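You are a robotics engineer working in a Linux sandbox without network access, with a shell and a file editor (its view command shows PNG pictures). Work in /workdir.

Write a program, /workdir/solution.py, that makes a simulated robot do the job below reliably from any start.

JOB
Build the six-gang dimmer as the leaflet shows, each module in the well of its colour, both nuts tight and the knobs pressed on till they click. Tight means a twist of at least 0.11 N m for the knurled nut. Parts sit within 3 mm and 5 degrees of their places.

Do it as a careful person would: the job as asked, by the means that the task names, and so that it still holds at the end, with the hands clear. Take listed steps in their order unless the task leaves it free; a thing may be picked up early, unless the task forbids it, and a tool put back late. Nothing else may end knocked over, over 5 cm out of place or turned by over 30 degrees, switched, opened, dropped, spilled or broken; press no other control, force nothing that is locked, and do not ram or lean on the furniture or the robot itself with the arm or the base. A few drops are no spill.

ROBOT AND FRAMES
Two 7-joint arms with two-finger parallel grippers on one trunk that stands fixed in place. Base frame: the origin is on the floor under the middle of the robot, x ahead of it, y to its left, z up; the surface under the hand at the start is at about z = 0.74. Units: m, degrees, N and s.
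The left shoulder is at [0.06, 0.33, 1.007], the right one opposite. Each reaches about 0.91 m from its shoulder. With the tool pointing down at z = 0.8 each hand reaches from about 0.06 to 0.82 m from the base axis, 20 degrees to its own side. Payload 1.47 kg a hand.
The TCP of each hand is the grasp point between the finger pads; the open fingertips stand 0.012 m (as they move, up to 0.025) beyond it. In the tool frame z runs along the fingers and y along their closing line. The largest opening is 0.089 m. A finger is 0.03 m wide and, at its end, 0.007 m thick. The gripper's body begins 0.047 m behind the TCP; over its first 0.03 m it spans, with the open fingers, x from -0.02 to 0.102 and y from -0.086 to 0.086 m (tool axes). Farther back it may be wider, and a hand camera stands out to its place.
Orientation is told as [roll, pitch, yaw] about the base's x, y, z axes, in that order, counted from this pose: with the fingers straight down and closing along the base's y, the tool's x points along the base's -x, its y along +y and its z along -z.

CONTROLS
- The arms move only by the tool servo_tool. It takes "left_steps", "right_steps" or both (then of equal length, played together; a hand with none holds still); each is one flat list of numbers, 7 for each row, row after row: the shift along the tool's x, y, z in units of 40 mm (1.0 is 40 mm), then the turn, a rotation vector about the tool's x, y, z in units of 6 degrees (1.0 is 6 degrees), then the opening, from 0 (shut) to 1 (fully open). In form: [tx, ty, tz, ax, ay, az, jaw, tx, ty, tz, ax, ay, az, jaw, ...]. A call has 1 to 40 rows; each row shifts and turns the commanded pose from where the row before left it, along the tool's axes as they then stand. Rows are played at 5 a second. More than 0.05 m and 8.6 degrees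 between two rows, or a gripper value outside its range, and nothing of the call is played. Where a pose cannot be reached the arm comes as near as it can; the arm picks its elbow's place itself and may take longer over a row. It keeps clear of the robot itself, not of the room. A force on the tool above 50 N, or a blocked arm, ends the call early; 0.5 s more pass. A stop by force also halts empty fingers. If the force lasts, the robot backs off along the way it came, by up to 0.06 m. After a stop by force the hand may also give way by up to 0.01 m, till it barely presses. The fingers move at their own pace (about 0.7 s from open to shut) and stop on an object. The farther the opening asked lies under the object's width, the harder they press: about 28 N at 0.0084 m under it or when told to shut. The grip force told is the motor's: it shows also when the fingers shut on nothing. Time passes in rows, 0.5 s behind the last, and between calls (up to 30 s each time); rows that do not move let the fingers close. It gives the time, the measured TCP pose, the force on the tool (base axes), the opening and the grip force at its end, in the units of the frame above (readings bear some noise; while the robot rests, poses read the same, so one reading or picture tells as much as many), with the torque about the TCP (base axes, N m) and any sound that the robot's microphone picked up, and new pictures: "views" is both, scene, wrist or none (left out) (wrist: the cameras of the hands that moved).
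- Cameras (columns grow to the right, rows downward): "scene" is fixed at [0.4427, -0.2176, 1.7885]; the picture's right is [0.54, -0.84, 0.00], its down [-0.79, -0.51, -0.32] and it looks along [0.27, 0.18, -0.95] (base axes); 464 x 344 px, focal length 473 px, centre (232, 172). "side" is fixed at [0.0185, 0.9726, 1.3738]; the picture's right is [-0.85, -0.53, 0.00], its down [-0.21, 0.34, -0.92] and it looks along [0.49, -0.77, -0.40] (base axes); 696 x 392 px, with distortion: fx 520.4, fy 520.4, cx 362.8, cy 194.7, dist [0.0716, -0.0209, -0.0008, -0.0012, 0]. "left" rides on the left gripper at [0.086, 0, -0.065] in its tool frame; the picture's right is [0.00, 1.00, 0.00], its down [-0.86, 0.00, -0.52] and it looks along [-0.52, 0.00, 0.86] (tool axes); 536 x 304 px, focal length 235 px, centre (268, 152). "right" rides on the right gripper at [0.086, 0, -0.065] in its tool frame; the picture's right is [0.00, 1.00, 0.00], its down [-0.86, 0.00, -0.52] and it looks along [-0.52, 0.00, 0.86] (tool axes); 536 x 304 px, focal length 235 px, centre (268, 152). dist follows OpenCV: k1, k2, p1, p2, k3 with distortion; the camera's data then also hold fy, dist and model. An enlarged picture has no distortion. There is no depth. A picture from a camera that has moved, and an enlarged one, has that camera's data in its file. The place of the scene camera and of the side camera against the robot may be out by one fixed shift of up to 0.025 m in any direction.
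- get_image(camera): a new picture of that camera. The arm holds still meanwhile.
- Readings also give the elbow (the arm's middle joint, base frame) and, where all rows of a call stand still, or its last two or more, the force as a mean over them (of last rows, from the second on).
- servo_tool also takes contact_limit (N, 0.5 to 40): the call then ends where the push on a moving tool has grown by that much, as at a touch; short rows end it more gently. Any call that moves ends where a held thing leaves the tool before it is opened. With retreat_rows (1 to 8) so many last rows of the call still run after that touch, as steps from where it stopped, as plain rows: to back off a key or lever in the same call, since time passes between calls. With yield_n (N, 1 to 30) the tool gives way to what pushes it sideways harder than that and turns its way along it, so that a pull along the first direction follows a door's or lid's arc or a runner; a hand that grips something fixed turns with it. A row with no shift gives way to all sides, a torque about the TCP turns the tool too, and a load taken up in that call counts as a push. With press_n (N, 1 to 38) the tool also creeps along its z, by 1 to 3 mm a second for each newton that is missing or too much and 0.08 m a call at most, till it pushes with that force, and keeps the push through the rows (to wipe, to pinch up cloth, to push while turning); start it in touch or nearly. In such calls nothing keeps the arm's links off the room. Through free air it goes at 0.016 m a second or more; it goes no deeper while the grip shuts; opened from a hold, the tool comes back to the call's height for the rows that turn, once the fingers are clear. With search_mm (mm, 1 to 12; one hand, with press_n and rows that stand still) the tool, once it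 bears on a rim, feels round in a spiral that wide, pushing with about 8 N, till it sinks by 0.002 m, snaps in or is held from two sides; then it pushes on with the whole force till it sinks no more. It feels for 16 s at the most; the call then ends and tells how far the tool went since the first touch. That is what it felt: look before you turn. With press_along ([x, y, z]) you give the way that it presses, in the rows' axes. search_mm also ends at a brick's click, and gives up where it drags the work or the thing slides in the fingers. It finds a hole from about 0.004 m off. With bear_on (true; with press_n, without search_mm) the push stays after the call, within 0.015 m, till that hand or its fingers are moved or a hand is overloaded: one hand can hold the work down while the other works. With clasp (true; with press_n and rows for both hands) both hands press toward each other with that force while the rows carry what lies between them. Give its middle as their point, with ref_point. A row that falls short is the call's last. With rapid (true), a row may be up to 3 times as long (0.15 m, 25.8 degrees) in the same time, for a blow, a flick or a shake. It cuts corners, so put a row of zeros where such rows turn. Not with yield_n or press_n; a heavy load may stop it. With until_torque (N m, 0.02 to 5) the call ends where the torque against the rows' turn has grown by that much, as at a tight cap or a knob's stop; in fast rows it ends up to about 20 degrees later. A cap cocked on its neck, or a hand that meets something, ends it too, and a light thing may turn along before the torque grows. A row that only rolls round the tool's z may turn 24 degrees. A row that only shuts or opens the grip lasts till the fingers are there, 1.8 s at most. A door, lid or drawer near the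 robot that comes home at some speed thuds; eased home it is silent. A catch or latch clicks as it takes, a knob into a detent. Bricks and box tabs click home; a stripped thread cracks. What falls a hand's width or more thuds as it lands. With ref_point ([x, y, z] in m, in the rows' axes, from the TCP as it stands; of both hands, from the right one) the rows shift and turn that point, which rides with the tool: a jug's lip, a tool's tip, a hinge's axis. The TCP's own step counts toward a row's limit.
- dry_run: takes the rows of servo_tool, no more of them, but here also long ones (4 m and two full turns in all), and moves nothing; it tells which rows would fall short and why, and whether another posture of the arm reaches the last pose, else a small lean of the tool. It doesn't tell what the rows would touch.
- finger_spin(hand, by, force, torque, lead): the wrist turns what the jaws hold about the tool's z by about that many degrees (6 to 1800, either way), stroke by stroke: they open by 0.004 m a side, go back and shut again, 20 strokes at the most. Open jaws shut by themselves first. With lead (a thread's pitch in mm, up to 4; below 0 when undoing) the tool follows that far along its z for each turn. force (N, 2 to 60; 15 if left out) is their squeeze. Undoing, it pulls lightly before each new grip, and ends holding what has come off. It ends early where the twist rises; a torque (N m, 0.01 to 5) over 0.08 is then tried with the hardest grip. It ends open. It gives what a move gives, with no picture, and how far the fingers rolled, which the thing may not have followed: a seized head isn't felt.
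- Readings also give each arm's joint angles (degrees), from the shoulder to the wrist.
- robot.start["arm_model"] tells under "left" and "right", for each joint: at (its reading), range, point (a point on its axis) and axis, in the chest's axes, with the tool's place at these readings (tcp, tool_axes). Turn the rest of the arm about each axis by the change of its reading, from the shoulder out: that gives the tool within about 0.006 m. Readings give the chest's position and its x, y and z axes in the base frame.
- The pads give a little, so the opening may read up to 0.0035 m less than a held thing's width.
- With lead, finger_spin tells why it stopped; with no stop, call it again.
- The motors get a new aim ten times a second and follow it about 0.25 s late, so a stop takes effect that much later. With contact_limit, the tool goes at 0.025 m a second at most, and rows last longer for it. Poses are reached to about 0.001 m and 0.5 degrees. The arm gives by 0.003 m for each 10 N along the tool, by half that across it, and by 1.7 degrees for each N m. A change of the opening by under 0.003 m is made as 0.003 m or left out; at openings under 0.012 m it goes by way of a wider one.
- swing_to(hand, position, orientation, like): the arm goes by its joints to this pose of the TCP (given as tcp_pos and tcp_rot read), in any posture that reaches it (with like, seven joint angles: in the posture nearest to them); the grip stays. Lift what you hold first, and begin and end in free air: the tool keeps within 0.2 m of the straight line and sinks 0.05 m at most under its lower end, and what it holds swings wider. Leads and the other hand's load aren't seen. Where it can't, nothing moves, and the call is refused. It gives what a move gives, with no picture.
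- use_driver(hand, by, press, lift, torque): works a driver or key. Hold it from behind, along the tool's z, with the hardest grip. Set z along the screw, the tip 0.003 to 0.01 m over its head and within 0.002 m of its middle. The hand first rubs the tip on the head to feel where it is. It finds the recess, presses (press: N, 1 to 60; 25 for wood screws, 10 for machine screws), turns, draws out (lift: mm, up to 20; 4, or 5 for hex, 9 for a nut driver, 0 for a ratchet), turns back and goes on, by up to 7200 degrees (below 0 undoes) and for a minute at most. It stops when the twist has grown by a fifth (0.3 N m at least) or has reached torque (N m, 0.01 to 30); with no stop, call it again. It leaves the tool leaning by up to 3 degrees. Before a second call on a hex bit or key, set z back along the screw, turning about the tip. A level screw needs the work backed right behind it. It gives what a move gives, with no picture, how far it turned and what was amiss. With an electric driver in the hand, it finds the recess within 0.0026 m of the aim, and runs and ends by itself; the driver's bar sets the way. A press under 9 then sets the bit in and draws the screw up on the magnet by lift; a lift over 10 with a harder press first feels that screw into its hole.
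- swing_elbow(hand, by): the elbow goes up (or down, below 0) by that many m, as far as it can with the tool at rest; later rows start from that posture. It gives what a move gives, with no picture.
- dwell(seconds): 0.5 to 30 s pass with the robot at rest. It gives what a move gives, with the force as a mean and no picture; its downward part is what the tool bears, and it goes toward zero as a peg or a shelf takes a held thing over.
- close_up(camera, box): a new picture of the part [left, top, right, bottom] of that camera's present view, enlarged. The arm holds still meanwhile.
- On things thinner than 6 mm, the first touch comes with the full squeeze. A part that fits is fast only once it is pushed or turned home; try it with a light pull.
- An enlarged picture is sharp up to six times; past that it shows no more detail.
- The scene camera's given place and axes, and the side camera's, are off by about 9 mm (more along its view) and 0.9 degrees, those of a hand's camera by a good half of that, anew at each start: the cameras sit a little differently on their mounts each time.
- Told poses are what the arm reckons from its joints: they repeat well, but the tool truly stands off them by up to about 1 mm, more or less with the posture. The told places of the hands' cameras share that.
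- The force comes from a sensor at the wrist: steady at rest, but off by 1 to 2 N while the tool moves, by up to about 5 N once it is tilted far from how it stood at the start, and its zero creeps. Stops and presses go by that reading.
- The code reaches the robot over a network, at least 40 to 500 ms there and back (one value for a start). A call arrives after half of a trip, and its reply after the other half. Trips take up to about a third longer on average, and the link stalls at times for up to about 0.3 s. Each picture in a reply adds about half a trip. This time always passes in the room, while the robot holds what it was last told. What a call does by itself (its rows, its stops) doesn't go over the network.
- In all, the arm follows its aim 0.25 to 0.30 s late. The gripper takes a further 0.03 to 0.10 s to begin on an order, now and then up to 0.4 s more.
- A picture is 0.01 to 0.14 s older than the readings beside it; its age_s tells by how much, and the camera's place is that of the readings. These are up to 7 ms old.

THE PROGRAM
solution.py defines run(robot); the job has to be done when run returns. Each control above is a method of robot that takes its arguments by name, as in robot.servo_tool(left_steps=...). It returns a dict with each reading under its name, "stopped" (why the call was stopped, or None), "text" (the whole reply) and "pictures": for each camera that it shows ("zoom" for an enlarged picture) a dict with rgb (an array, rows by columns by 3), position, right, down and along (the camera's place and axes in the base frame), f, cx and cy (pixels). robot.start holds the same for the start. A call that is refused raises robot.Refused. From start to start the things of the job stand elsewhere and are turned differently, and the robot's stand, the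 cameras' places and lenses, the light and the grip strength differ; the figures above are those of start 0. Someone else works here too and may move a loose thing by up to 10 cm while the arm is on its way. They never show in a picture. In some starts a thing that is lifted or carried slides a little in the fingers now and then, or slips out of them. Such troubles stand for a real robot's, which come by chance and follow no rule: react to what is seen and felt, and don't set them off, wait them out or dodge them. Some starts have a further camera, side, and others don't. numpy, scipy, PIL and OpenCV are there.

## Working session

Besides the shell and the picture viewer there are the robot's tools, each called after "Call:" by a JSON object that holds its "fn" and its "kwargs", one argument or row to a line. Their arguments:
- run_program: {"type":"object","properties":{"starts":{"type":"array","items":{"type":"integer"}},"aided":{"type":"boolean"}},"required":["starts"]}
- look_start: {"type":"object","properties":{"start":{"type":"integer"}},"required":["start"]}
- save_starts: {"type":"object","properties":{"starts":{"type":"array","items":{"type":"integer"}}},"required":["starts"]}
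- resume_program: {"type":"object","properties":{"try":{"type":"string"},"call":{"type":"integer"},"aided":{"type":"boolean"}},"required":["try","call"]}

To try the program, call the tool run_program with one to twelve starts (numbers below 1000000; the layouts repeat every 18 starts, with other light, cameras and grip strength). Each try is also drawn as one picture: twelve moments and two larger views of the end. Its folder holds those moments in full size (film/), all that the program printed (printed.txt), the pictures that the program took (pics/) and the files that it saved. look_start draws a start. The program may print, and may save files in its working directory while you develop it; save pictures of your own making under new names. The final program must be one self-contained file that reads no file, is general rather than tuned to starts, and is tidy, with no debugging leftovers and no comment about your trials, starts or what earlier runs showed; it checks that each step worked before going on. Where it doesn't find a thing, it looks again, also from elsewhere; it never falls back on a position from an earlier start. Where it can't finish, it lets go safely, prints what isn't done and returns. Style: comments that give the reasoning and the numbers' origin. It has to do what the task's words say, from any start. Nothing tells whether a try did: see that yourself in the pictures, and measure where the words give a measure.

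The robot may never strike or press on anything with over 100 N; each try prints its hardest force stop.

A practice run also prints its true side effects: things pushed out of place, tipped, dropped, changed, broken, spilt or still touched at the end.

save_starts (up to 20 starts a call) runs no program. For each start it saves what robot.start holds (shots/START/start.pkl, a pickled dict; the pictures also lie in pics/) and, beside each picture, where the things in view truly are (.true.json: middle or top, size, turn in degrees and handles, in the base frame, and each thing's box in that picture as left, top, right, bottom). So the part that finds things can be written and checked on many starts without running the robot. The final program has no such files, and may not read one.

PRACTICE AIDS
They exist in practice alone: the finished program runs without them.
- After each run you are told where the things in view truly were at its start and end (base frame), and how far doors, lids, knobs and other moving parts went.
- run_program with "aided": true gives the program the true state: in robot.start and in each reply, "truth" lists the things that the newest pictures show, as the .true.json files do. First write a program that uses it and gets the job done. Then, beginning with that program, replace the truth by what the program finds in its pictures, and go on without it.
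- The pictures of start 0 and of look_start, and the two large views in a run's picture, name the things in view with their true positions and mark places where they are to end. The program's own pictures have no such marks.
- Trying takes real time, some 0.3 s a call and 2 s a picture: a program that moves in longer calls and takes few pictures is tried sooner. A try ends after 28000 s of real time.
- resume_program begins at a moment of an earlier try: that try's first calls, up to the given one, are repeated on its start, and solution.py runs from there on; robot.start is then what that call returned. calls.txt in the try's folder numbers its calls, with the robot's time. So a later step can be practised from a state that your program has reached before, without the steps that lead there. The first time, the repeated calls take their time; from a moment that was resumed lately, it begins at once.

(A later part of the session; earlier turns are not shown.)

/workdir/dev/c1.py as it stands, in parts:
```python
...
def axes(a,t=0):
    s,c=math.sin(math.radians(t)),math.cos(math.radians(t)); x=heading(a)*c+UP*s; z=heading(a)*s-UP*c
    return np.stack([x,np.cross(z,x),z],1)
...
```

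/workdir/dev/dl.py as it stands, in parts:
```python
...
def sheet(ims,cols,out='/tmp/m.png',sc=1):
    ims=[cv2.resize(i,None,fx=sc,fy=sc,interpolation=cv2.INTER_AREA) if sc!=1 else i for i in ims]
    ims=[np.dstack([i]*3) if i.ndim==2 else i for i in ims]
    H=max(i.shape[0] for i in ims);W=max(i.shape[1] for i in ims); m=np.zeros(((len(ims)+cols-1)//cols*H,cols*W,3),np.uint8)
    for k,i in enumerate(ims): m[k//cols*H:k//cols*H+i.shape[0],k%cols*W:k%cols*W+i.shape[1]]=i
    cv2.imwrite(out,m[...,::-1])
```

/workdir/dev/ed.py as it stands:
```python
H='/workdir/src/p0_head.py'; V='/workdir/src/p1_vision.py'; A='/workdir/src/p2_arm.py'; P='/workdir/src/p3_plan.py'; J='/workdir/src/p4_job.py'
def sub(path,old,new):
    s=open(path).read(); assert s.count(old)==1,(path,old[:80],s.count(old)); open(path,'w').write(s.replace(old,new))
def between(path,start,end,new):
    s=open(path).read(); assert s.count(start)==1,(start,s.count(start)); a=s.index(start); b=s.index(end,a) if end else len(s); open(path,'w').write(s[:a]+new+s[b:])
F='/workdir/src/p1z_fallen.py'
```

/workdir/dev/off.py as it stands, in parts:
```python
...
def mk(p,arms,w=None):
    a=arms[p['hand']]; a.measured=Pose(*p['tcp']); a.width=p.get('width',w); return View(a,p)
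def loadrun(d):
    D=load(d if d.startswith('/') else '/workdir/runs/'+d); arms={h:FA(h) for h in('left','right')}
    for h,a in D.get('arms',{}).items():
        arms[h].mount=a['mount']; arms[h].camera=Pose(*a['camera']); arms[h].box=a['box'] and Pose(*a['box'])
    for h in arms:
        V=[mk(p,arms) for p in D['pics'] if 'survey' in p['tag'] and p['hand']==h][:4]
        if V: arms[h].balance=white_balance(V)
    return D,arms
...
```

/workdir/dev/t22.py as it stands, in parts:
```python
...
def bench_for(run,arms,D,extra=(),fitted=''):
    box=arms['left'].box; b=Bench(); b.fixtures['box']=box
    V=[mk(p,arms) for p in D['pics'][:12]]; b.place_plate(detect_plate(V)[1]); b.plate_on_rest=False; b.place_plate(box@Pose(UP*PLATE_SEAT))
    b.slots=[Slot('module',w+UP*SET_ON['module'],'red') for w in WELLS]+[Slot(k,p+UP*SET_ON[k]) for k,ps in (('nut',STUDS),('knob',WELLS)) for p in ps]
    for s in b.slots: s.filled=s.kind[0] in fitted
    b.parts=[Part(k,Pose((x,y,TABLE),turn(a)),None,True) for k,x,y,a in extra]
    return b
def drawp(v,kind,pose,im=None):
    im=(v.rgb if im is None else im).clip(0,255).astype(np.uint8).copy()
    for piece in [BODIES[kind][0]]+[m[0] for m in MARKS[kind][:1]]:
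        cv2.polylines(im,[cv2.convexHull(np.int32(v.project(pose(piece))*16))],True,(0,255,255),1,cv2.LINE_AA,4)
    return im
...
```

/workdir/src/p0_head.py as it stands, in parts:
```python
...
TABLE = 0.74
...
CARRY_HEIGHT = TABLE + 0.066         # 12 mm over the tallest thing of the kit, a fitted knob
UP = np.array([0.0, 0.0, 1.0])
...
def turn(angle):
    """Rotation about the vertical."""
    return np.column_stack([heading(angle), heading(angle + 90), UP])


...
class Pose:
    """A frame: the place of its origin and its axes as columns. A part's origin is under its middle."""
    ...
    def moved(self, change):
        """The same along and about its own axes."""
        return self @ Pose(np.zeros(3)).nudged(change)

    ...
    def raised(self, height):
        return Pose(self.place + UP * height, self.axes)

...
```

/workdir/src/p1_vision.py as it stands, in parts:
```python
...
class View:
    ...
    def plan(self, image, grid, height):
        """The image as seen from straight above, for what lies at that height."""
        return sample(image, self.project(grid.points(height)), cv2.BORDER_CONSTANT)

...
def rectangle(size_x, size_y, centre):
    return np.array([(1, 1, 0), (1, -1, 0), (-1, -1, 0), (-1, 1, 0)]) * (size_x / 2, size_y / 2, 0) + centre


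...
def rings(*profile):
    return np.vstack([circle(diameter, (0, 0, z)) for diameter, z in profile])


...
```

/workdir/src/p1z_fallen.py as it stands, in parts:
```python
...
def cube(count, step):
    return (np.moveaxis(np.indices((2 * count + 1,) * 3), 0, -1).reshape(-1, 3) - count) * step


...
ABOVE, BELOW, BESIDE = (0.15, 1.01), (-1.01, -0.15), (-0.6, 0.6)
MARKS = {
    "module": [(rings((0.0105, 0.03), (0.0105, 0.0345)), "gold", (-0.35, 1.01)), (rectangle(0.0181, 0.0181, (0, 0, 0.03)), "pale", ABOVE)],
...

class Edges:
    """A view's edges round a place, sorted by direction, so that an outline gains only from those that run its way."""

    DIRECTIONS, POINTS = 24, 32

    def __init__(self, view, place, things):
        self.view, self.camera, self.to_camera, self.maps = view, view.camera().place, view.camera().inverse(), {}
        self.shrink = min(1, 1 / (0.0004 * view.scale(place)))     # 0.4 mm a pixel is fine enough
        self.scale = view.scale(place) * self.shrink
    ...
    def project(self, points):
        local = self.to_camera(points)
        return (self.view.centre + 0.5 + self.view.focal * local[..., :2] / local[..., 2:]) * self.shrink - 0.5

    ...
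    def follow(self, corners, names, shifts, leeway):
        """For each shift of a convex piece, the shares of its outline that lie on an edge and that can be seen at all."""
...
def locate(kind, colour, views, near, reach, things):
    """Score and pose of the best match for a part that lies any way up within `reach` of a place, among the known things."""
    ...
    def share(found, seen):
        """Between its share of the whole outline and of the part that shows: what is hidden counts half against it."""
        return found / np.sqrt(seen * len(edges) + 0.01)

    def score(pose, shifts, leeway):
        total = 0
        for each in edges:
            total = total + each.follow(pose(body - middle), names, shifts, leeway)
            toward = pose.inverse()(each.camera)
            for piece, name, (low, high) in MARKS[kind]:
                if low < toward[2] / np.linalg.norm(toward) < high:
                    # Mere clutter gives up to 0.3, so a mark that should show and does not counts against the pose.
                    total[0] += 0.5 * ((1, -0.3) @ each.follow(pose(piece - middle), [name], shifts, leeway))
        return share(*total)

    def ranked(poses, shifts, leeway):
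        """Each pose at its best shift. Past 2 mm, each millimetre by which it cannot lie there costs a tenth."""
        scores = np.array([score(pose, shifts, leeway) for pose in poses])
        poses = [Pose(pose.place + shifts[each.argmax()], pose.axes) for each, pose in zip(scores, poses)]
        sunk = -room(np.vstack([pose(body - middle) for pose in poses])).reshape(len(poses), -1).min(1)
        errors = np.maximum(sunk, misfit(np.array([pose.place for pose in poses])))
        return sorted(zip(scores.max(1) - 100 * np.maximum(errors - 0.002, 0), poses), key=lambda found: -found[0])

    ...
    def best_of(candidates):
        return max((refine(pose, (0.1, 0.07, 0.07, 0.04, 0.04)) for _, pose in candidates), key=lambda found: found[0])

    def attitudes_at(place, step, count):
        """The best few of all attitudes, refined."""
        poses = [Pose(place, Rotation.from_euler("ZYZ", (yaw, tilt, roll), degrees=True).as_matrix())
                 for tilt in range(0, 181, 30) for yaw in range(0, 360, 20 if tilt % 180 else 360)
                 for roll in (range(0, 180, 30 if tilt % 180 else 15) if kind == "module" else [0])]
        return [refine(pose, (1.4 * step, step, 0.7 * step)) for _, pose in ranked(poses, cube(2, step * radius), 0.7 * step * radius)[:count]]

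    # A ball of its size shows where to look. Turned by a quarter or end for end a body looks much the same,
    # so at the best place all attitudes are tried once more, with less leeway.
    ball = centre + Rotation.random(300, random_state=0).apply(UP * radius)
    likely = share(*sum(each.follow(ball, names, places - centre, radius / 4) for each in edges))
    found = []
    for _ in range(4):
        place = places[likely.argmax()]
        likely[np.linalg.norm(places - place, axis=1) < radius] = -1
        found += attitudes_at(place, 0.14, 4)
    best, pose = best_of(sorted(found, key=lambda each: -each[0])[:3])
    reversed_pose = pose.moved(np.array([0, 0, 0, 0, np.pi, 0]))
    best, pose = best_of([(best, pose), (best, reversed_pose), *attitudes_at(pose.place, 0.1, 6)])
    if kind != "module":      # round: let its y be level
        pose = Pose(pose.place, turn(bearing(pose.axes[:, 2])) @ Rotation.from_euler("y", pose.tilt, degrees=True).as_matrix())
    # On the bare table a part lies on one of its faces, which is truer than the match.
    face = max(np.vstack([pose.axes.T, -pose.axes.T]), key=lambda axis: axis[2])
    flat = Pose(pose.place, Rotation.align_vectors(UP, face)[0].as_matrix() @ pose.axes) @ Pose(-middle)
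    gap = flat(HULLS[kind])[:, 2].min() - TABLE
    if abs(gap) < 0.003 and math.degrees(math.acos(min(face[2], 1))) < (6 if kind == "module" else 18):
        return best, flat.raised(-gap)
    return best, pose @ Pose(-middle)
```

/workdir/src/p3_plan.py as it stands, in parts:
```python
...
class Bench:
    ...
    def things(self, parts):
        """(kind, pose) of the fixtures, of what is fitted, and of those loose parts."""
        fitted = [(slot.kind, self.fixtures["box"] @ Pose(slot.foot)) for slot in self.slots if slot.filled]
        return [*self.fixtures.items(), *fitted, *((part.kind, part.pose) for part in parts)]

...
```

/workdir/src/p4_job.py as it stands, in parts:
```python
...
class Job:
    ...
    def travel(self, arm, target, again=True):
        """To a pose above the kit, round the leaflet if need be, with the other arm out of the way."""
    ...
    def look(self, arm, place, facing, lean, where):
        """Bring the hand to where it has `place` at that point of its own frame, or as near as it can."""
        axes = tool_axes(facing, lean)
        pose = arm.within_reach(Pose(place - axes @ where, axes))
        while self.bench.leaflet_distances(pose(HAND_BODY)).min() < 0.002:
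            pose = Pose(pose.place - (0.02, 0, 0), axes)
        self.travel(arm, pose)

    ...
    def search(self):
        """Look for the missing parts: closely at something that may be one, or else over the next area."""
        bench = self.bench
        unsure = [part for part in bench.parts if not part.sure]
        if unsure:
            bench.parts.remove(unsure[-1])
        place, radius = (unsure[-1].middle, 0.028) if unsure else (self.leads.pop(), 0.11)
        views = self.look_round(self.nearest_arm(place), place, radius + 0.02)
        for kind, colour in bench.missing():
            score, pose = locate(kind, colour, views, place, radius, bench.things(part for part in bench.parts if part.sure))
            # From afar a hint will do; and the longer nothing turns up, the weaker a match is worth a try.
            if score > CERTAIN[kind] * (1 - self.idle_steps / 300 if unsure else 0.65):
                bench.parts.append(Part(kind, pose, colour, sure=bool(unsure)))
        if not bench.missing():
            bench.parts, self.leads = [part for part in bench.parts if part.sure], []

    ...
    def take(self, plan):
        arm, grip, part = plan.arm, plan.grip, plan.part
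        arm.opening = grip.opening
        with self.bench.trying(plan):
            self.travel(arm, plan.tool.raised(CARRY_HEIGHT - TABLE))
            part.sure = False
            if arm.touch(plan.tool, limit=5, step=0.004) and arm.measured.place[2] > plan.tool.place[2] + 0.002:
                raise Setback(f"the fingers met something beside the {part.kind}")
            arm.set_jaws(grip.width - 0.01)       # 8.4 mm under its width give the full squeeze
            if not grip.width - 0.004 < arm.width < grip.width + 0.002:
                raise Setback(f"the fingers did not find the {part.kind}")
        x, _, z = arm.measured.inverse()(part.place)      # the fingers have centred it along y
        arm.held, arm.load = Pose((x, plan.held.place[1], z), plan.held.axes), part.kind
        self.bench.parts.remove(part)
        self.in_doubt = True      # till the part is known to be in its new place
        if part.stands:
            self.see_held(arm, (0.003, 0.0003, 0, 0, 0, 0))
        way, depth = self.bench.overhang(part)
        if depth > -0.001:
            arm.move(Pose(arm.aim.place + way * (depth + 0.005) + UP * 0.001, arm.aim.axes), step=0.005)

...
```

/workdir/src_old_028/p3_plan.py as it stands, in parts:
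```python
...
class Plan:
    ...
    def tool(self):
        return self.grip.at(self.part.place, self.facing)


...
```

View /tmp/m.png

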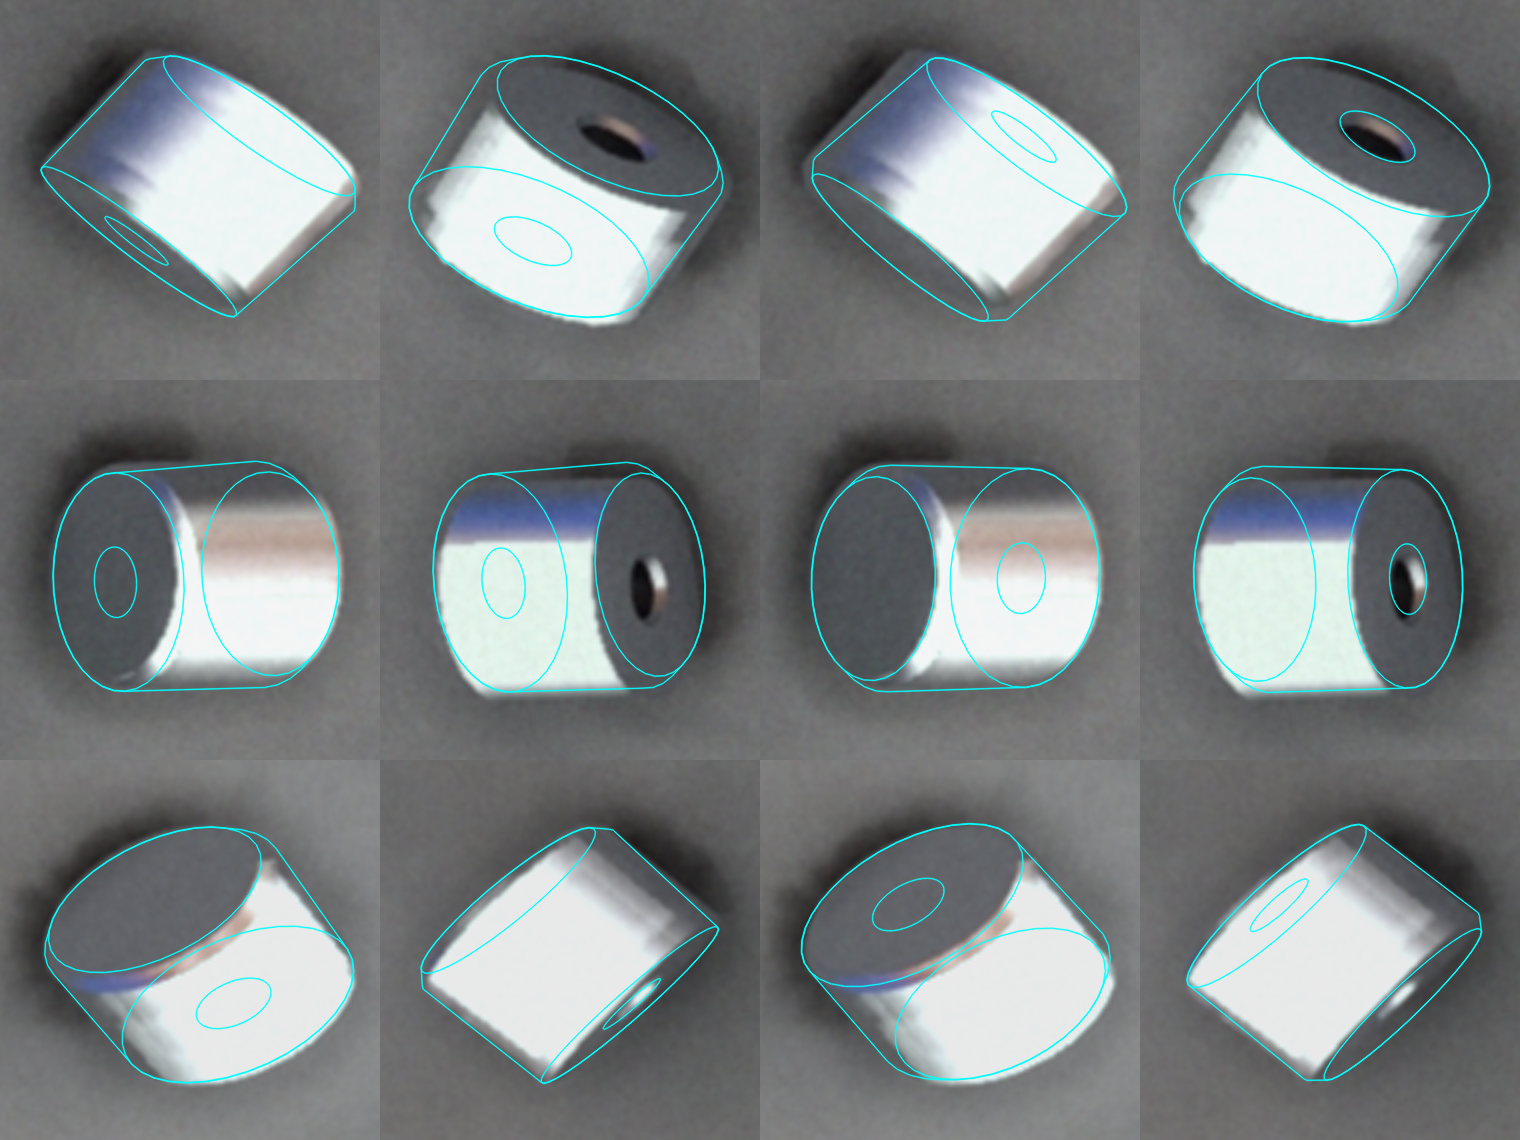

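```bash
cd /workdir/dev; cat > f7.py <<'E'
from ed import *
between(F,'MARKS = {','class Edges','''HOLES = {"knob": (rings((0.0075, 0)), "any", BELOW), "nut": (rings((0.006, 0)), "hole", BELOW)}
MARKS = {
    "module": [(rings((0.0105, 0.03), (0.0105, 0.0345)), "gold", (-0.35, 1.01)), (rectangle(0.0181, 0.0181, (0, 0, 0.03)), "pale", ABOVE)],
    "knob": [(rings((0.0216, 0.016)), "any", ABOVE), (rings((0.0232, 0)), "any", BELOW), HOLES["knob"]],
    "nut": [(rings((0.018, 0.0112)), "any", ABOVE), (rings((0.0177, 0)), "any", BELOW), HOLES["nut"],
            (rings((0.001, 0.002), (0.001, 0.009)), "any", BESIDE)],      # a thin rod stands for the knurls
}

# Scores that a part reaches from near by, and other things round it do not.
CERTAIN = {"module": 0.3, "knob": 0.45, "nut": 0.55}


''')
between(F,'    def score(pose, shifts, leeway):','    def ranked(','''    def evidence(marks, pose, shifts, leeway):
        """Mere clutter gives up to 0.3, so a mark that should show and does not counts against the pose."""
        total = np.zeros(len(shifts))
        for each, (piece, name, (low, high)) in itertools.product(edges, marks):
            toward = each.camera - pose.place
            if low < toward @ pose.axes[:, 2] / np.linalg.norm(toward) < high:
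                total += (1, -0.3) @ each.follow(pose(piece - middle), [name], shifts, leeway)
        return total

    def score(pose, shifts, leeway):
        found, seen = sum(each.follow(pose(body - middle), names, shifts, leeway) for each in edges)
        return share(found + 0.5 * evidence(MARKS[kind], pose, shifts, leeway), seen)

''')
sub(F,'''    # A ball of its size shows where to look. Turned by a quarter or end for end a body looks much the same,
    # so at the best place all attitudes are tried once more, with less leeway.
''','''    def reverse(pose):
        return pose.moved(np.array([0, 0, 0, 0, np.pi, 0]))

    # A ball of its size shows where to look. Turned by a quarter or end for end a body looks much the same,
    # so at the best place all attitudes are tried once more, with less leeway.
''')
between(F,'    reversed_pose = pose','''        pose = Pose(pose.place, turn(bearing''','''    best, pose = best_of([(best, pose), (best, reverse(pose)), *attitudes_at(pose.place, 0.1, 6)])
    if kind in HOLES:      # only the hole tells the ends of a round part apart for sure; let its y be level
        pose = max(pose, reverse(pose), key=lambda each: evidence([HOLES[kind]], each, cube(1, 0.0005), 0.0003).max())
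''')
sub(J,'if unsure else 0.65)','if unsure else 0.72)')
sub(J,'''            self.travel(arm, plan.tool.raised(CARRY_HEIGHT - TABLE))
            part.sure = False
''','''            self.travel(arm, plan.tool.raised(CARRY_HEIGHT - TABLE))
            if arm.folded:      # it unfolds more safely while the hand is empty
                self.travel(arm, plan.tool.raised(CARRY_HEIGHT - TABLE))
            part.sure = False
''')
E
python f7.py; cat > t26.py <<'E'
from t22 import *
ims=[]
for run,I in (('037_start112',(86,94,102,287,369)),('037_start251',(69,)),('037_start111',(181,382,390)),('036_start113',(159,))):
  D,arms=loadrun(run); b=bench_for(run,arms,D,[],'')
  for i in I:
    V=[mk(p,arms) for p in D['pics'][i:i+4]]; L=D['pics'][i]['located'][0]; old=Pose(*L['pose']); c=old(UP*.008)
    s,q=locate(L['kind'],None,V,c,0.028,b.things([])); print(i,L['kind'],'%.2f %.2f'%(L['score'],s),old.axes[:,2],q.axes[:,2],np.round(q(UP*.008)*1000))
    for v in V:
        u=np.int32(np.clip(v.project(c),90,(446,214))); ims.append(drawp(v,L['kind'],q)[u[1]-90:u[1]+90,u[0]-90:u[0]+90])
sheet(ims,8,sc=1.1)
E
python t26.py
```

```text
86 knob 0.67 0.71 [ 1.   -0.06  0.  ] [ 1.    0.02 -0.  ] [419. -34. 752.]
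94 knob 0.74 0.74 [ 0.69 -0.72  0.  ] [ 0.67 -0.75  0.  ] [407. -43. 752.]
102 knob 0.76 0.75 [ 1.   -0.03 -0.  ] [ 1.   -0.06 -0.  ] [393. -42. 752.]
287 knob 0.70 0.40 [-1.   -0.01  0.  ] [ 0.04 -1.   -0.08] [533.  69. 758.]
369 knob 0.66 0.64 [ 0.85  0.53 -0.  ] [ 0.79  0.61 -0.  ] [526. -42. 752.]
69 knob 0.72 0.46 [ 0.06 -0.99  0.08] [ 0. -1. -0.] [613.  18. 752.]
181 nut 0.44 0.37 [-0.16 -0.84  0.51] [-0.83  0.01 -0.55] [520. 106. 776.]
382 nut 0.35 0.83 [-0.02  1.   -0.  ] [ 1.   -0.04  0.  ] [516.  61. 749.]
390 nut 0.37 0.82 [ 0.99  0.11 -0.  ] [-0.11  0.98 -0.16] [528.  66. 754.]
159 nut 0.44 0.84 [0.97 0.25 0.  ] [-0.98 -0.19  0.  ] [575. 205. 749.]
```

View /tmp/m.png

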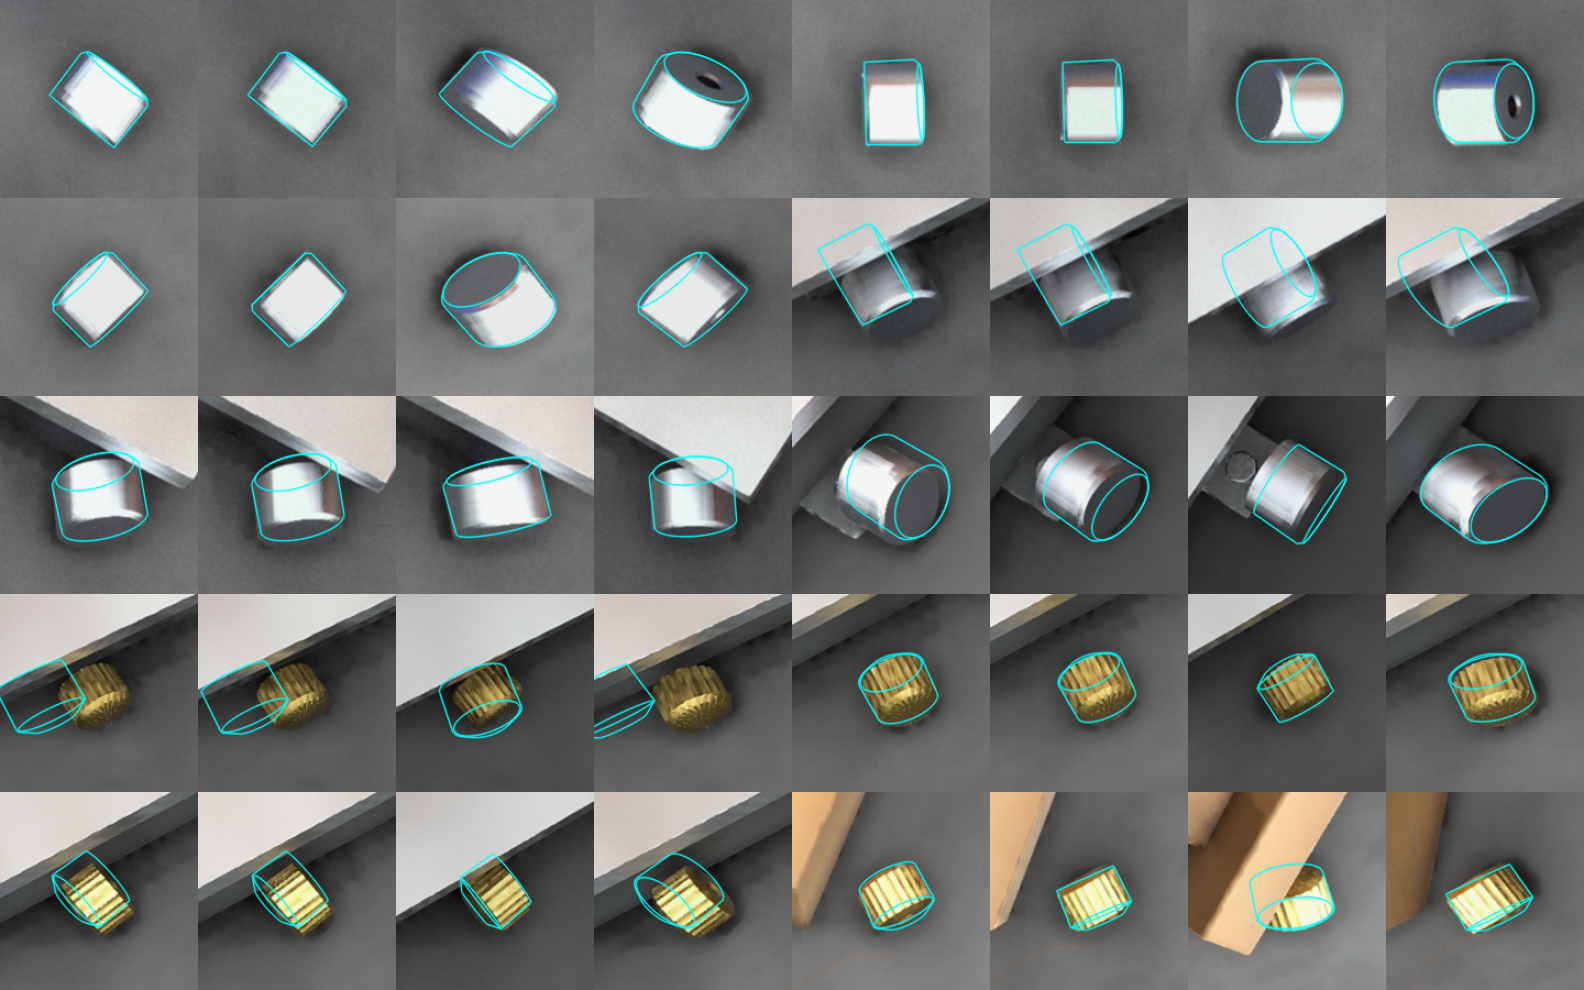

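```bash
cd /workdir; ls; wc -l src/*; ls dev; ls runs | tail -20
```

```text
dev
pics
runs
shots
solution.py
src
src_old_028
src_old_036
start0
  166 src/p0_head.py
  384 src/p1_vision.py
  215 src/p1z_fallen.py
  236 src/p2_arm.py
  280 src/p3_plan.py
  584 src/p4_job.py
 1865 total
build.py
c1.py
d1.py
d1a.py
d1b.py
dl.py
ds.py
e1.py
e2.py
e3.py
e4.py
e5.py
e6.py
e7.py
e8.py
e9.py
ed.py
f1.py
f2.py
f3.py
f4.py
f5.py
f6.py
f7.py
fit0.py
fit1.py
fit2.py
fit3.py
fit4.py
he.npy
hooks.py
lay.py
lg.sh
lim.py
loc.py
mk.sh
mk2.sh
mock.py
mont.py
off.py
sab.py
sab2.py
sab3.py
show.py
t1.py
t10.py
t11.py
t12.py
t13.py
t14.py
t15.py
t16.py
t17.py
t18.py
t19.py
t2.py
t20.py
t21.py
t22.py
t23.py
t24.py
t25.py
t26.py
t27.py
t3.py
t4.py
t5.py
t6.py
t7.py
t8.py
t9.py
v2.npy
x1.py
x2.py
xl2.py
xlib.py
034_start101
034_start103
034_start107
035_start216
035_start232
035_start241
035_start246
035_start251
035_start261
035_start272
035_start274
036_start111
036_start112
036_start113
036_start240
036_start251
036_start270
037_start111
037_start112
037_start251
```

```bash
cd /workdir; cat src/p0_head.py; cat src/p1z_fallen.py
```

```text
"""Build the six-gang dimmer: six modules, the faceplate, two nuts, six knobs.

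Everything is found with the hand cameras. They first survey the table, then work out their own
mounting error from several views of the screwed-down box. Each part is looked at again just
before it is taken and once more in the fingers, is lowered by touch, and is checked afterwards.
Lengths are in metres and angles in degrees.
"""
import contextlib
import itertools
import math
from collections import Counter

import cv2
import numpy as np
from scipy import ndimage
from scipy.optimize import least_squares
from scipy.spatial.transform import Rotation

# The kit's sizes, as enlarged pictures and the fingertips measure them.
TABLE = 0.74
FLOOR = TABLE + 0.004                # the wells' floors, which bear the colour patches
PLATE_SEAT = 0.0327                  # the fitted plate's face above the wells' floors
PLATE_SIZE = 0.164
REST_HEIGHT = TABLE + 0.038          # the plate's face while it lies on its rest
WELLS = np.array([(x, y, 0.0) for y in (-0.03, 0.03) for x in (-0.0356, 0.0, 0.0356)])
STUDS = np.array([(-0.061, 0.0, 0.0), (0.061, 0.0, 0.0)])
HUES = {"red": (-25, 15), "green": (80, 165), "blue": (175, 255), "gold": (25, 75)}
COLOURS = ("red", "green", "blue")

FULL_OPENING = 0.0888
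CAMERA_PITCH = 31                    # with the hand leaning by this much its camera looks straight down
CARRY_HEIGHT = TABLE + 0.066         # 12 mm over the tallest thing of the kit, a fitted knob
UP = np.array([0.0, 0.0, 1.0])


class Setback(Exception):
    """A step did not work, and has to begin again with a new look."""


class OutOfReach(Setback):
    """The arm fell short of a pose, though nothing was in its way."""


# ---------------------------------------------------------------------------------- geometry

def wrap(angle, period=360):
    return (angle + period / 2) % period - period / 2


def heading(angle):
    return np.array([math.cos(math.radians(angle)), math.sin(math.radians(angle)), 0.0])


def bearing(vector):
    return math.degrees(math.atan2(vector[1], vector[0]))


def apart(one, other):
    return math.hypot(one[0] - other[0], one[1] - other[1])


def turn(angle):
    """Rotation about the vertical."""
    return np.column_stack([heading(angle), heading(angle + 90), UP])


def rotation_vector(matrix):
    return Rotation.from_matrix(matrix).as_rotvec()


def tool_axes(facing, lean=0.0):
    """The tool's axes with its camera side toward `facing` and its fingers leaning out that way."""
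    sin, cos = math.sin(math.radians(lean)), math.cos(math.radians(lean))
    x, z = heading(facing) * cos + UP * sin, heading(facing) * sin - UP * cos
    return np.column_stack([x, np.cross(z, x), z])


def fingertip(width):
    """How far the tips stand beyond the TCP (12 to 25 mm): each finger swings on a 55 mm link."""
    return math.sqrt(0.055 ** 2 - (width / 2 - 0.009) ** 2) - 0.03


def block(xs, ys, zs, spacing):
    """Points that fill a block."""
    axes = [np.linspace(low, high, math.ceil((high - low) / spacing) + 1) for low, high in (xs, ys, zs)]
    return np.stack(np.meshgrid(*axes), -1).reshape(-1, 3)


class Pose:
    """A frame: the place of its origin and its axes as columns. A part's origin is under its middle."""

    def __init__(self, place, axes=np.eye(3)):
        self.place, self.axes = np.array(place, float), axes

    def __call__(self, points):
        return self.place + np.asarray(points) @ self.axes.T

    def __matmul__(self, other):
        return Pose(self(other.place), self.axes @ other.axes)

    def inverse(self):
        return Pose(-self.axes.T @ self.place, self.axes.T)

    def nudged(self, change):
        """Shifted by change[:3] and turned about its origin by the rotation vector change[3:]."""
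        return Pose(self.place + change[:3], Rotation.from_rotvec(change[3:]).as_matrix() @ self.axes)

    def moved(self, change):
        """The same along and about its own axes."""
        return self @ Pose(np.zeros(3)).nudged(change)

    def change_to(self, other):
        return np.append(other.place - self.place, rotation_vector(other.axes @ self.axes.T))

    def raised(self, height):
        return Pose(self.place + UP * height, self.axes)

    @property
    def yaw(self):
        return bearing(self.axes[:, 0])

    @property
    def tilt(self):
        return math.degrees(math.acos(np.clip(self.axes[2, 2], -1, 1)))


class Grid:
    """Square cells over a part of the table; arrays on it are indexed [x, y]."""

    def __init__(self, low, high, cell):
        self.low, self.cell = np.array(low[:2], float), cell
        self.shape = tuple(np.round((np.array(high[:2]) - self.low) / cell).astype(int) + 1)
        self.xy = self.low + cell * np.moveaxis(np.indices(self.shape), 0, -1)

    def points(self, height):
        return np.dstack([self.xy, np.full(self.shape, height)])

    def place(self, index, height=TABLE):
        return np.append(self.low + self.cell * np.asarray(index), height)

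    def read(self, array, place):
        index = np.round((place[:2] - self.low) / self.cell).astype(int)
        return array[tuple(np.clip(index, 0, np.array(self.shape) - 1))]

    def shifted(self, array, offset):
        """For each cell, the array's value at `offset` from it."""
        move = np.float32([[1, 0, -offset[1] / self.cell], [0, 1, -offset[0] / self.cell]])
        return cv2.warpAffine(array, move, self.shape[::-1])

    def blur(self, array, sigma):
        return cv2.GaussianBlur(array, (0, 0), sigma / self.cell)

    def morph(self, array, operation, diameter):
        size = 2 * round(diameter / self.cell / 2) + 1
        disc = cv2.getStructuringElement(cv2.MORPH_ELLIPSE, (size, size))
        return cv2.morphologyEx(np.float32(array), operation, disc)

    def blobs(self, mask, smallest, largest):
        """The middles of the mask's patches whose area lies in that range."""
        _, _, stats, middles = cv2.connectedComponentsWithStats(np.uint8(mask))
        areas = stats[1:, cv2.CC_STAT_AREA] * self.cell ** 2
        return [self.place(middle[::-1]) for middle in middles[1:][(smallest < areas) & (areas < largest)]]


BENCH = Grid((0.28, -0.7), (1.04, 0.66), 0.002)     # the table, as far as the hands can reach

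from p1_vision import *

# ------------------------------------------------------------------- seeing parts that have fallen

# Solids are prisms: (middle, half length, half width, rounding, bottom, top) in their owner's frame.
SOLIDS = {
    "module": [((0, 0), 0.0135, 0.019, 0, 0, 0.03), ((0, 0), 0, 0, 0.005, 0, 0.035), ((0, 0), 0, 0, 0.003, 0, 0.045)],
    "knob": [((0, 0), 0, 0, 0.012, 0, 0.016)],
    "nut": [((0, 0), 0, 0, 0.009, 0, 0.0135)],
    "plate": [((0, 0), PLATE_SIZE / 2, PLATE_SIZE / 2, 0, -0.006, 0)],
    # A part can get under the plate or into a well, but a finger cannot.
    "shade": [((0, 0), PLATE_SIZE / 2, PLATE_SIZE / 2, 0, -0.04, 0)],
    "wells": [((0, 0), 0.069, 0.069, 0, 0, 0.009)],
    "rest": [((0, 0), 0.05, 0.033, 0, -0.04, -0.028)] + [((x, 0), 0.007, 0.05, 0, -0.04, -0.002) for x in (-0.05, 0.05)],
    # The floor, the lugs, and on each side two walls, a stud and the conduit's stub (which is on one side only).
    "box": [((0, 0), 0.069, 0.069, 0, -0.004, 0), ((0, 0), 0.091, 0.011, 0, -0.004, 0.002)] + [
        solid for side in (-1, 1) for solid in (
            ((side * 0.0675, 0), 0.0015, 0.069, 0, 0, 0.031), ((0, side * 0.0675), 0.069, 0.0015, 0, 0, 0.031),
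            ((side * 0.061, 0), 0, 0, 0.005, 0, 0.031), ((side * 0.061, 0), 0, 0, 0.0025, 0, 0.042),
            ((side * 0.03, side * 0.075), 0.011, 0.01, 0, -0.004, 0.024))],
}


def distances(points, things):
    """How near each point is to any of the (kind, pose) things; below 0 inside one."""
    def beyond(one, other):
        return np.hypot(np.maximum(one, 0), np.maximum(other, 0)) + np.minimum(np.maximum(one, other), 0)

    nearest = np.ones(len(points))
    for kind, pose in things:
        local = pose.inverse()(points)
        for middle, half_length, half_width, rounding, bottom, top in SOLIDS[kind]:
            beside = beyond(*(abs(local[:, :2] - middle) - (half_length, half_width)).T) - rounding
            nearest = np.minimum(nearest, beyond(beside, np.maximum(local[:, 2] - top, bottom - local[:, 2])))
    return nearest


def cover(view, things):
    """For each pixel, the height under which it tells nothing of an unknown part.

    A wide thing hides what is under it. The edges of a narrow one would pass for the part's at any height.
    """
    prisms = []
    for kind, pose in things:
        for middle, half_length, half_width, rounding, bottom, top in SOLIDS[kind]:
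            narrow = min(half_length, half_width) + rounding < 0.013
            corners = [circle(2 * rounding + 0.003 * narrow, corner) for z in (bottom, top)
                       for corner in rectangle(2 * half_length, 2 * half_width, (*middle, z))]
            prisms.append((pose((*middle, top))[2], narrow, pose(np.vstack(corners))))
    heights = np.zeros(view.raw.shape[:2], np.float32)
    for top, narrow, corners in sorted(prisms, key=lambda prism: prism[0]):
        cv2.fillConvexPoly(heights, cv2.convexHull(np.int32(view.project(corners))), 9 if narrow else top - 0.004)
    return np.where(view.unhidden() > 0, heights, 9)


def cube(count, step):
    return (np.moveaxis(np.indices((2 * count + 1,) * 3), 0, -1).reshape(-1, 3) - count) * step


# Outlines besides the body's: the piece, the kind of edge, and the cosines to the part's z from which it shows.
ABOVE, BELOW, BESIDE = (0.15, 1.01), (-1.01, -0.15), (-0.6, 0.6)
HOLES = {"knob": (rings((0.0075, 0)), "any", BELOW), "nut": (rings((0.006, 0)), "hole", BELOW)}
MARKS = {
    "module": [(rings((0.0105, 0.03), (0.0105, 0.0345)), "gold", (-0.35, 1.01)), (rectangle(0.0181, 0.0181, (0, 0, 0.03)), "pale", ABOVE)],
    "knob": [(rings((0.0216, 0.016)), "any", ABOVE), (rings((0.0232, 0)), "any", BELOW), HOLES["knob"]],
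    "nut": [(rings((0.018, 0.0112)), "any", ABOVE), (rings((0.0177, 0)), "any", BELOW), HOLES["nut"],
            (rings((0.001, 0.002), (0.001, 0.009)), "any", BESIDE)],      # a thin rod stands for the knurls
}

# Scores that a part reaches from near by, and other things round it do not.
CERTAIN = {"module": 0.3, "knob": 0.45, "nut": 0.55}


class Edges:
    """A view's edges round a place, sorted by direction, so that an outline gains only from those that run its way."""

    DIRECTIONS, POINTS = 24, 32

    def __init__(self, view, place, things):
        self.view, self.camera, self.to_camera, self.maps = view, view.camera().place, view.camera().inverse(), {}
        self.shrink = min(1, 1 / (0.0004 * view.scale(place)))     # 0.4 mm a pixel is fine enough
        self.scale = view.scale(place) * self.shrink
        self.cover = np.pad(self.shrunk(cover(view, things), cv2.INTER_NEAREST), 1, constant_values=9)

    def shrunk(self, image, interpolation=cv2.INTER_AREA):
        return cv2.resize(np.float32(image), None, fx=self.shrink, fy=self.shrink, interpolation=interpolation)

    def project(self, points):
        local = self.to_camera(points)
        return (self.view.centre + 0.5 + self.view.focal * local[..., :2] / local[..., 2:]) * self.shrink - 0.5

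    def strengths(self, name):
        """For each direction, how sharply the named image falls that way, in bytes to spare memory. "any" takes rises too."""
        if name in HUES:
            image = np.minimum(self.view.colour(name) / 0.4, 1)
        else:
            shade = 3 * np.log(self.view.rgb + 10)
            image = {"any": shade, "hole": -shade.mean(2), "pale": np.median(shade, 2)}[name]
        right, down = (cv2.Sobel(self.shrunk(image), cv2.CV_32F, *order) / 4 for order in ((1, 0), (0, 1)))
        for cos, sin, _ in map(heading, np.arange(self.DIRECTIONS) * 360 / self.DIRECTIONS):
            across, along = -right * cos - down * sin, abs(right * sin - down * cos)
            if name == "any":
                across, along = abs(across).max(2), along.max(2)
            step = np.maximum(across - 1.5 * along, 0)
            yield np.uint8(255 * step / (step + 0.3))

    def near(self, name, leeway):
        """The same, spread out by `leeway` and with an empty border."""
        if name not in self.maps:
            self.maps[name] = list(self.strengths(name))
        if (name, leeway) not in self.maps:
            radius = leeway * self.scale
            disc = cv2.getStructuringElement(cv2.MORPH_ELLIPSE, (2 * round(radius) + 1,) * 2)
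            self.maps[name, leeway] = np.array([np.pad(cv2.GaussianBlur(cv2.dilate(image, disc), (0, 0), max(0.6, radius / 2)), 1)
                                                for image in self.maps[name]])
        return self.maps[name, leeway]

    def follow(self, corners, names, shifts, leeway):
        """For each shift of a convex piece, the shares of its outline that lie on an edge and that can be seen at all."""
        pixels = self.project(corners)
        points, normals = trace(corners, pixels, self.POINTS)
        direction = np.round(np.arctan2(normals[:, 1], normals[:, 0]) * self.DIRECTIONS / (2 * np.pi)).astype(int) % self.DIRECTIONS
        points = points + shifts[:, None]
        columns, rows = np.clip(np.round(self.project(points)).astype(int) + 1, 0, np.array(self.cover.shape[::-1]) - 1).T
        seen = self.cover[rows, columns] < points[..., 2].T
        strength = np.mean([self.near(name, leeway)[direction[:, None], rows, columns] for name in names], 0) / 255
        return np.mean([strength * seen, seen], 1)


def locate(kind, colour, views, near, reach, things):
    """Score and pose of the best match for a part that lies any way up within `reach` of a place, among the known things."""
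    body, height, radius = BODIES[kind]
    names = {"module": [colour], "knob": ["any"], "nut": ["gold", "any"]}[kind]
    middle, random = UP * height, np.random.default_rng(0)
    things = [thing for thing in things if apart(thing[1].place, near) < 2 * reach + 0.15]

    def room(points):
        return np.minimum(distances(points, things), points[:, 2] - TABLE)

    def misfit(middles):
        """How far a middle lies too near to all that is known, or too far above anything that could bear it."""
        return np.maximum(height - room(middles), room(middles - UP * radius) - radius / 3)

    places = block(near[0] + (-reach, reach), near[1] + (-reach, reach), (TABLE + 0.006, TABLE + 0.07), radius / 4)
    places = places[misfit(places) < radius / 4]
    if not len(places):
        return 0, None
    centre = places.mean(0)
    edges = [Edges(view, centre, things) for view in views]

    def share(found, seen):
        """Between its share of the whole outline and of the part that shows: what is hidden counts half against it."""
        return found / np.sqrt(seen * len(edges) + 0.01)

    def evidence(marks, pose, shifts, leeway):
        """Mere clutter gives up to 0.3, so a mark that should show and does not counts against the pose."""
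        total = np.zeros(len(shifts))
        for each, (piece, name, (low, high)) in itertools.product(edges, marks):
            toward = each.camera - pose.place
            if low < toward @ pose.axes[:, 2] / np.linalg.norm(toward) < high:
                total += (1, -0.3) @ each.follow(pose(piece - middle), [name], shifts, leeway)
        return total

    def score(pose, shifts, leeway):
        found, seen = sum(each.follow(pose(body - middle), names, shifts, leeway) for each in edges)
        return share(found + 0.5 * evidence(MARKS[kind], pose, shifts, leeway), seen)

    def ranked(poses, shifts, leeway):
        """Each pose at its best shift. Past 2 mm, each millimetre by which it cannot lie there costs a tenth."""
        scores = np.array([score(pose, shifts, leeway) for pose in poses])
        poses = [Pose(pose.place + shifts[each.argmax()], pose.axes) for each, pose in zip(scores, poses)]
        sunk = -room(np.vstack([pose(body - middle) for pose in poses])).reshape(len(poses), -1).min(1)
        errors = np.maximum(sunk, misfit(np.array([pose.place for pose in poses])))
        return sorted(zip(scores.max(1) - 100 * np.maximum(errors - 0.002, 0), poses), key=lambda found: -found[0])

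    def refine(pose, sizes):
        for size in sizes:
            turned = [pose.nudged(np.append(np.zeros(3), random.normal(0, 1.2 * size, 3))) for _ in range(16)]
            best, pose = ranked([pose] + turned, cube(1, size * radius / 2), max(size * radius / 2, 0.00025))[0]
        return best, pose

    def best_of(candidates):
        return max((refine(pose, (0.1, 0.07, 0.07, 0.04, 0.04)) for _, pose in candidates), key=lambda found: found[0])

    def attitudes_at(place, step, count):
        """The best few of all attitudes, refined."""
        poses = [Pose(place, Rotation.from_euler("ZYZ", (yaw, tilt, roll), degrees=True).as_matrix())
                 for tilt in range(0, 181, 30) for yaw in range(0, 360, 20 if tilt % 180 else 360)
                 for roll in (range(0, 180, 30 if tilt % 180 else 15) if kind == "module" else [0])]
        return [refine(pose, (1.4 * step, step, 0.7 * step)) for _, pose in ranked(poses, cube(2, step * radius), 0.7 * step * radius)[:count]]

    def reverse(pose):
        return pose.moved(np.array([0, 0, 0, 0, np.pi, 0]))

    # A ball of its size shows where to look. Turned by a quarter or end for end a body looks much the same,
    # so at the best place all attitudes are tried once more, with less leeway.
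    ball = centre + Rotation.random(300, random_state=0).apply(UP * radius)
    likely = share(*sum(each.follow(ball, names, places - centre, radius / 4) for each in edges))
    found = []
    for _ in range(4):
        place = places[likely.argmax()]
        likely[np.linalg.norm(places - place, axis=1) < radius] = -1
        found += attitudes_at(place, 0.14, 4)
    best, pose = best_of(sorted(found, key=lambda each: -each[0])[:3])
    best, pose = best_of([(best, pose), (best, reverse(pose)), *attitudes_at(pose.place, 0.1, 6)])
    if kind in HOLES:      # only the hole tells the ends of a round part apart for sure; let its y be level
        pose = max(pose, reverse(pose), key=lambda each: evidence([HOLES[kind]], each, cube(1, 0.0005), 0.0003).max())
        pose = Pose(pose.place, turn(bearing(pose.axes[:, 2])) @ Rotation.from_euler("y", pose.tilt, degrees=True).as_matrix())
    # On the bare table a part lies on one of its faces, which is truer than the match.
    face = max(np.vstack([pose.axes.T, -pose.axes.T]), key=lambda axis: axis[2])
    flat = Pose(pose.place, Rotation.align_vectors(UP, face)[0].as_matrix() @ pose.axes) @ Pose(-middle)
    gap = flat(HULLS[kind])[:, 2].min() - TABLE
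    if abs(gap) < 0.003 and math.degrees(math.acos(min(face[2], 1))) < (6 if kind == "module" else 18):
        return best, flat.raised(-gap)
    return best, pose @ Pose(-middle)
```

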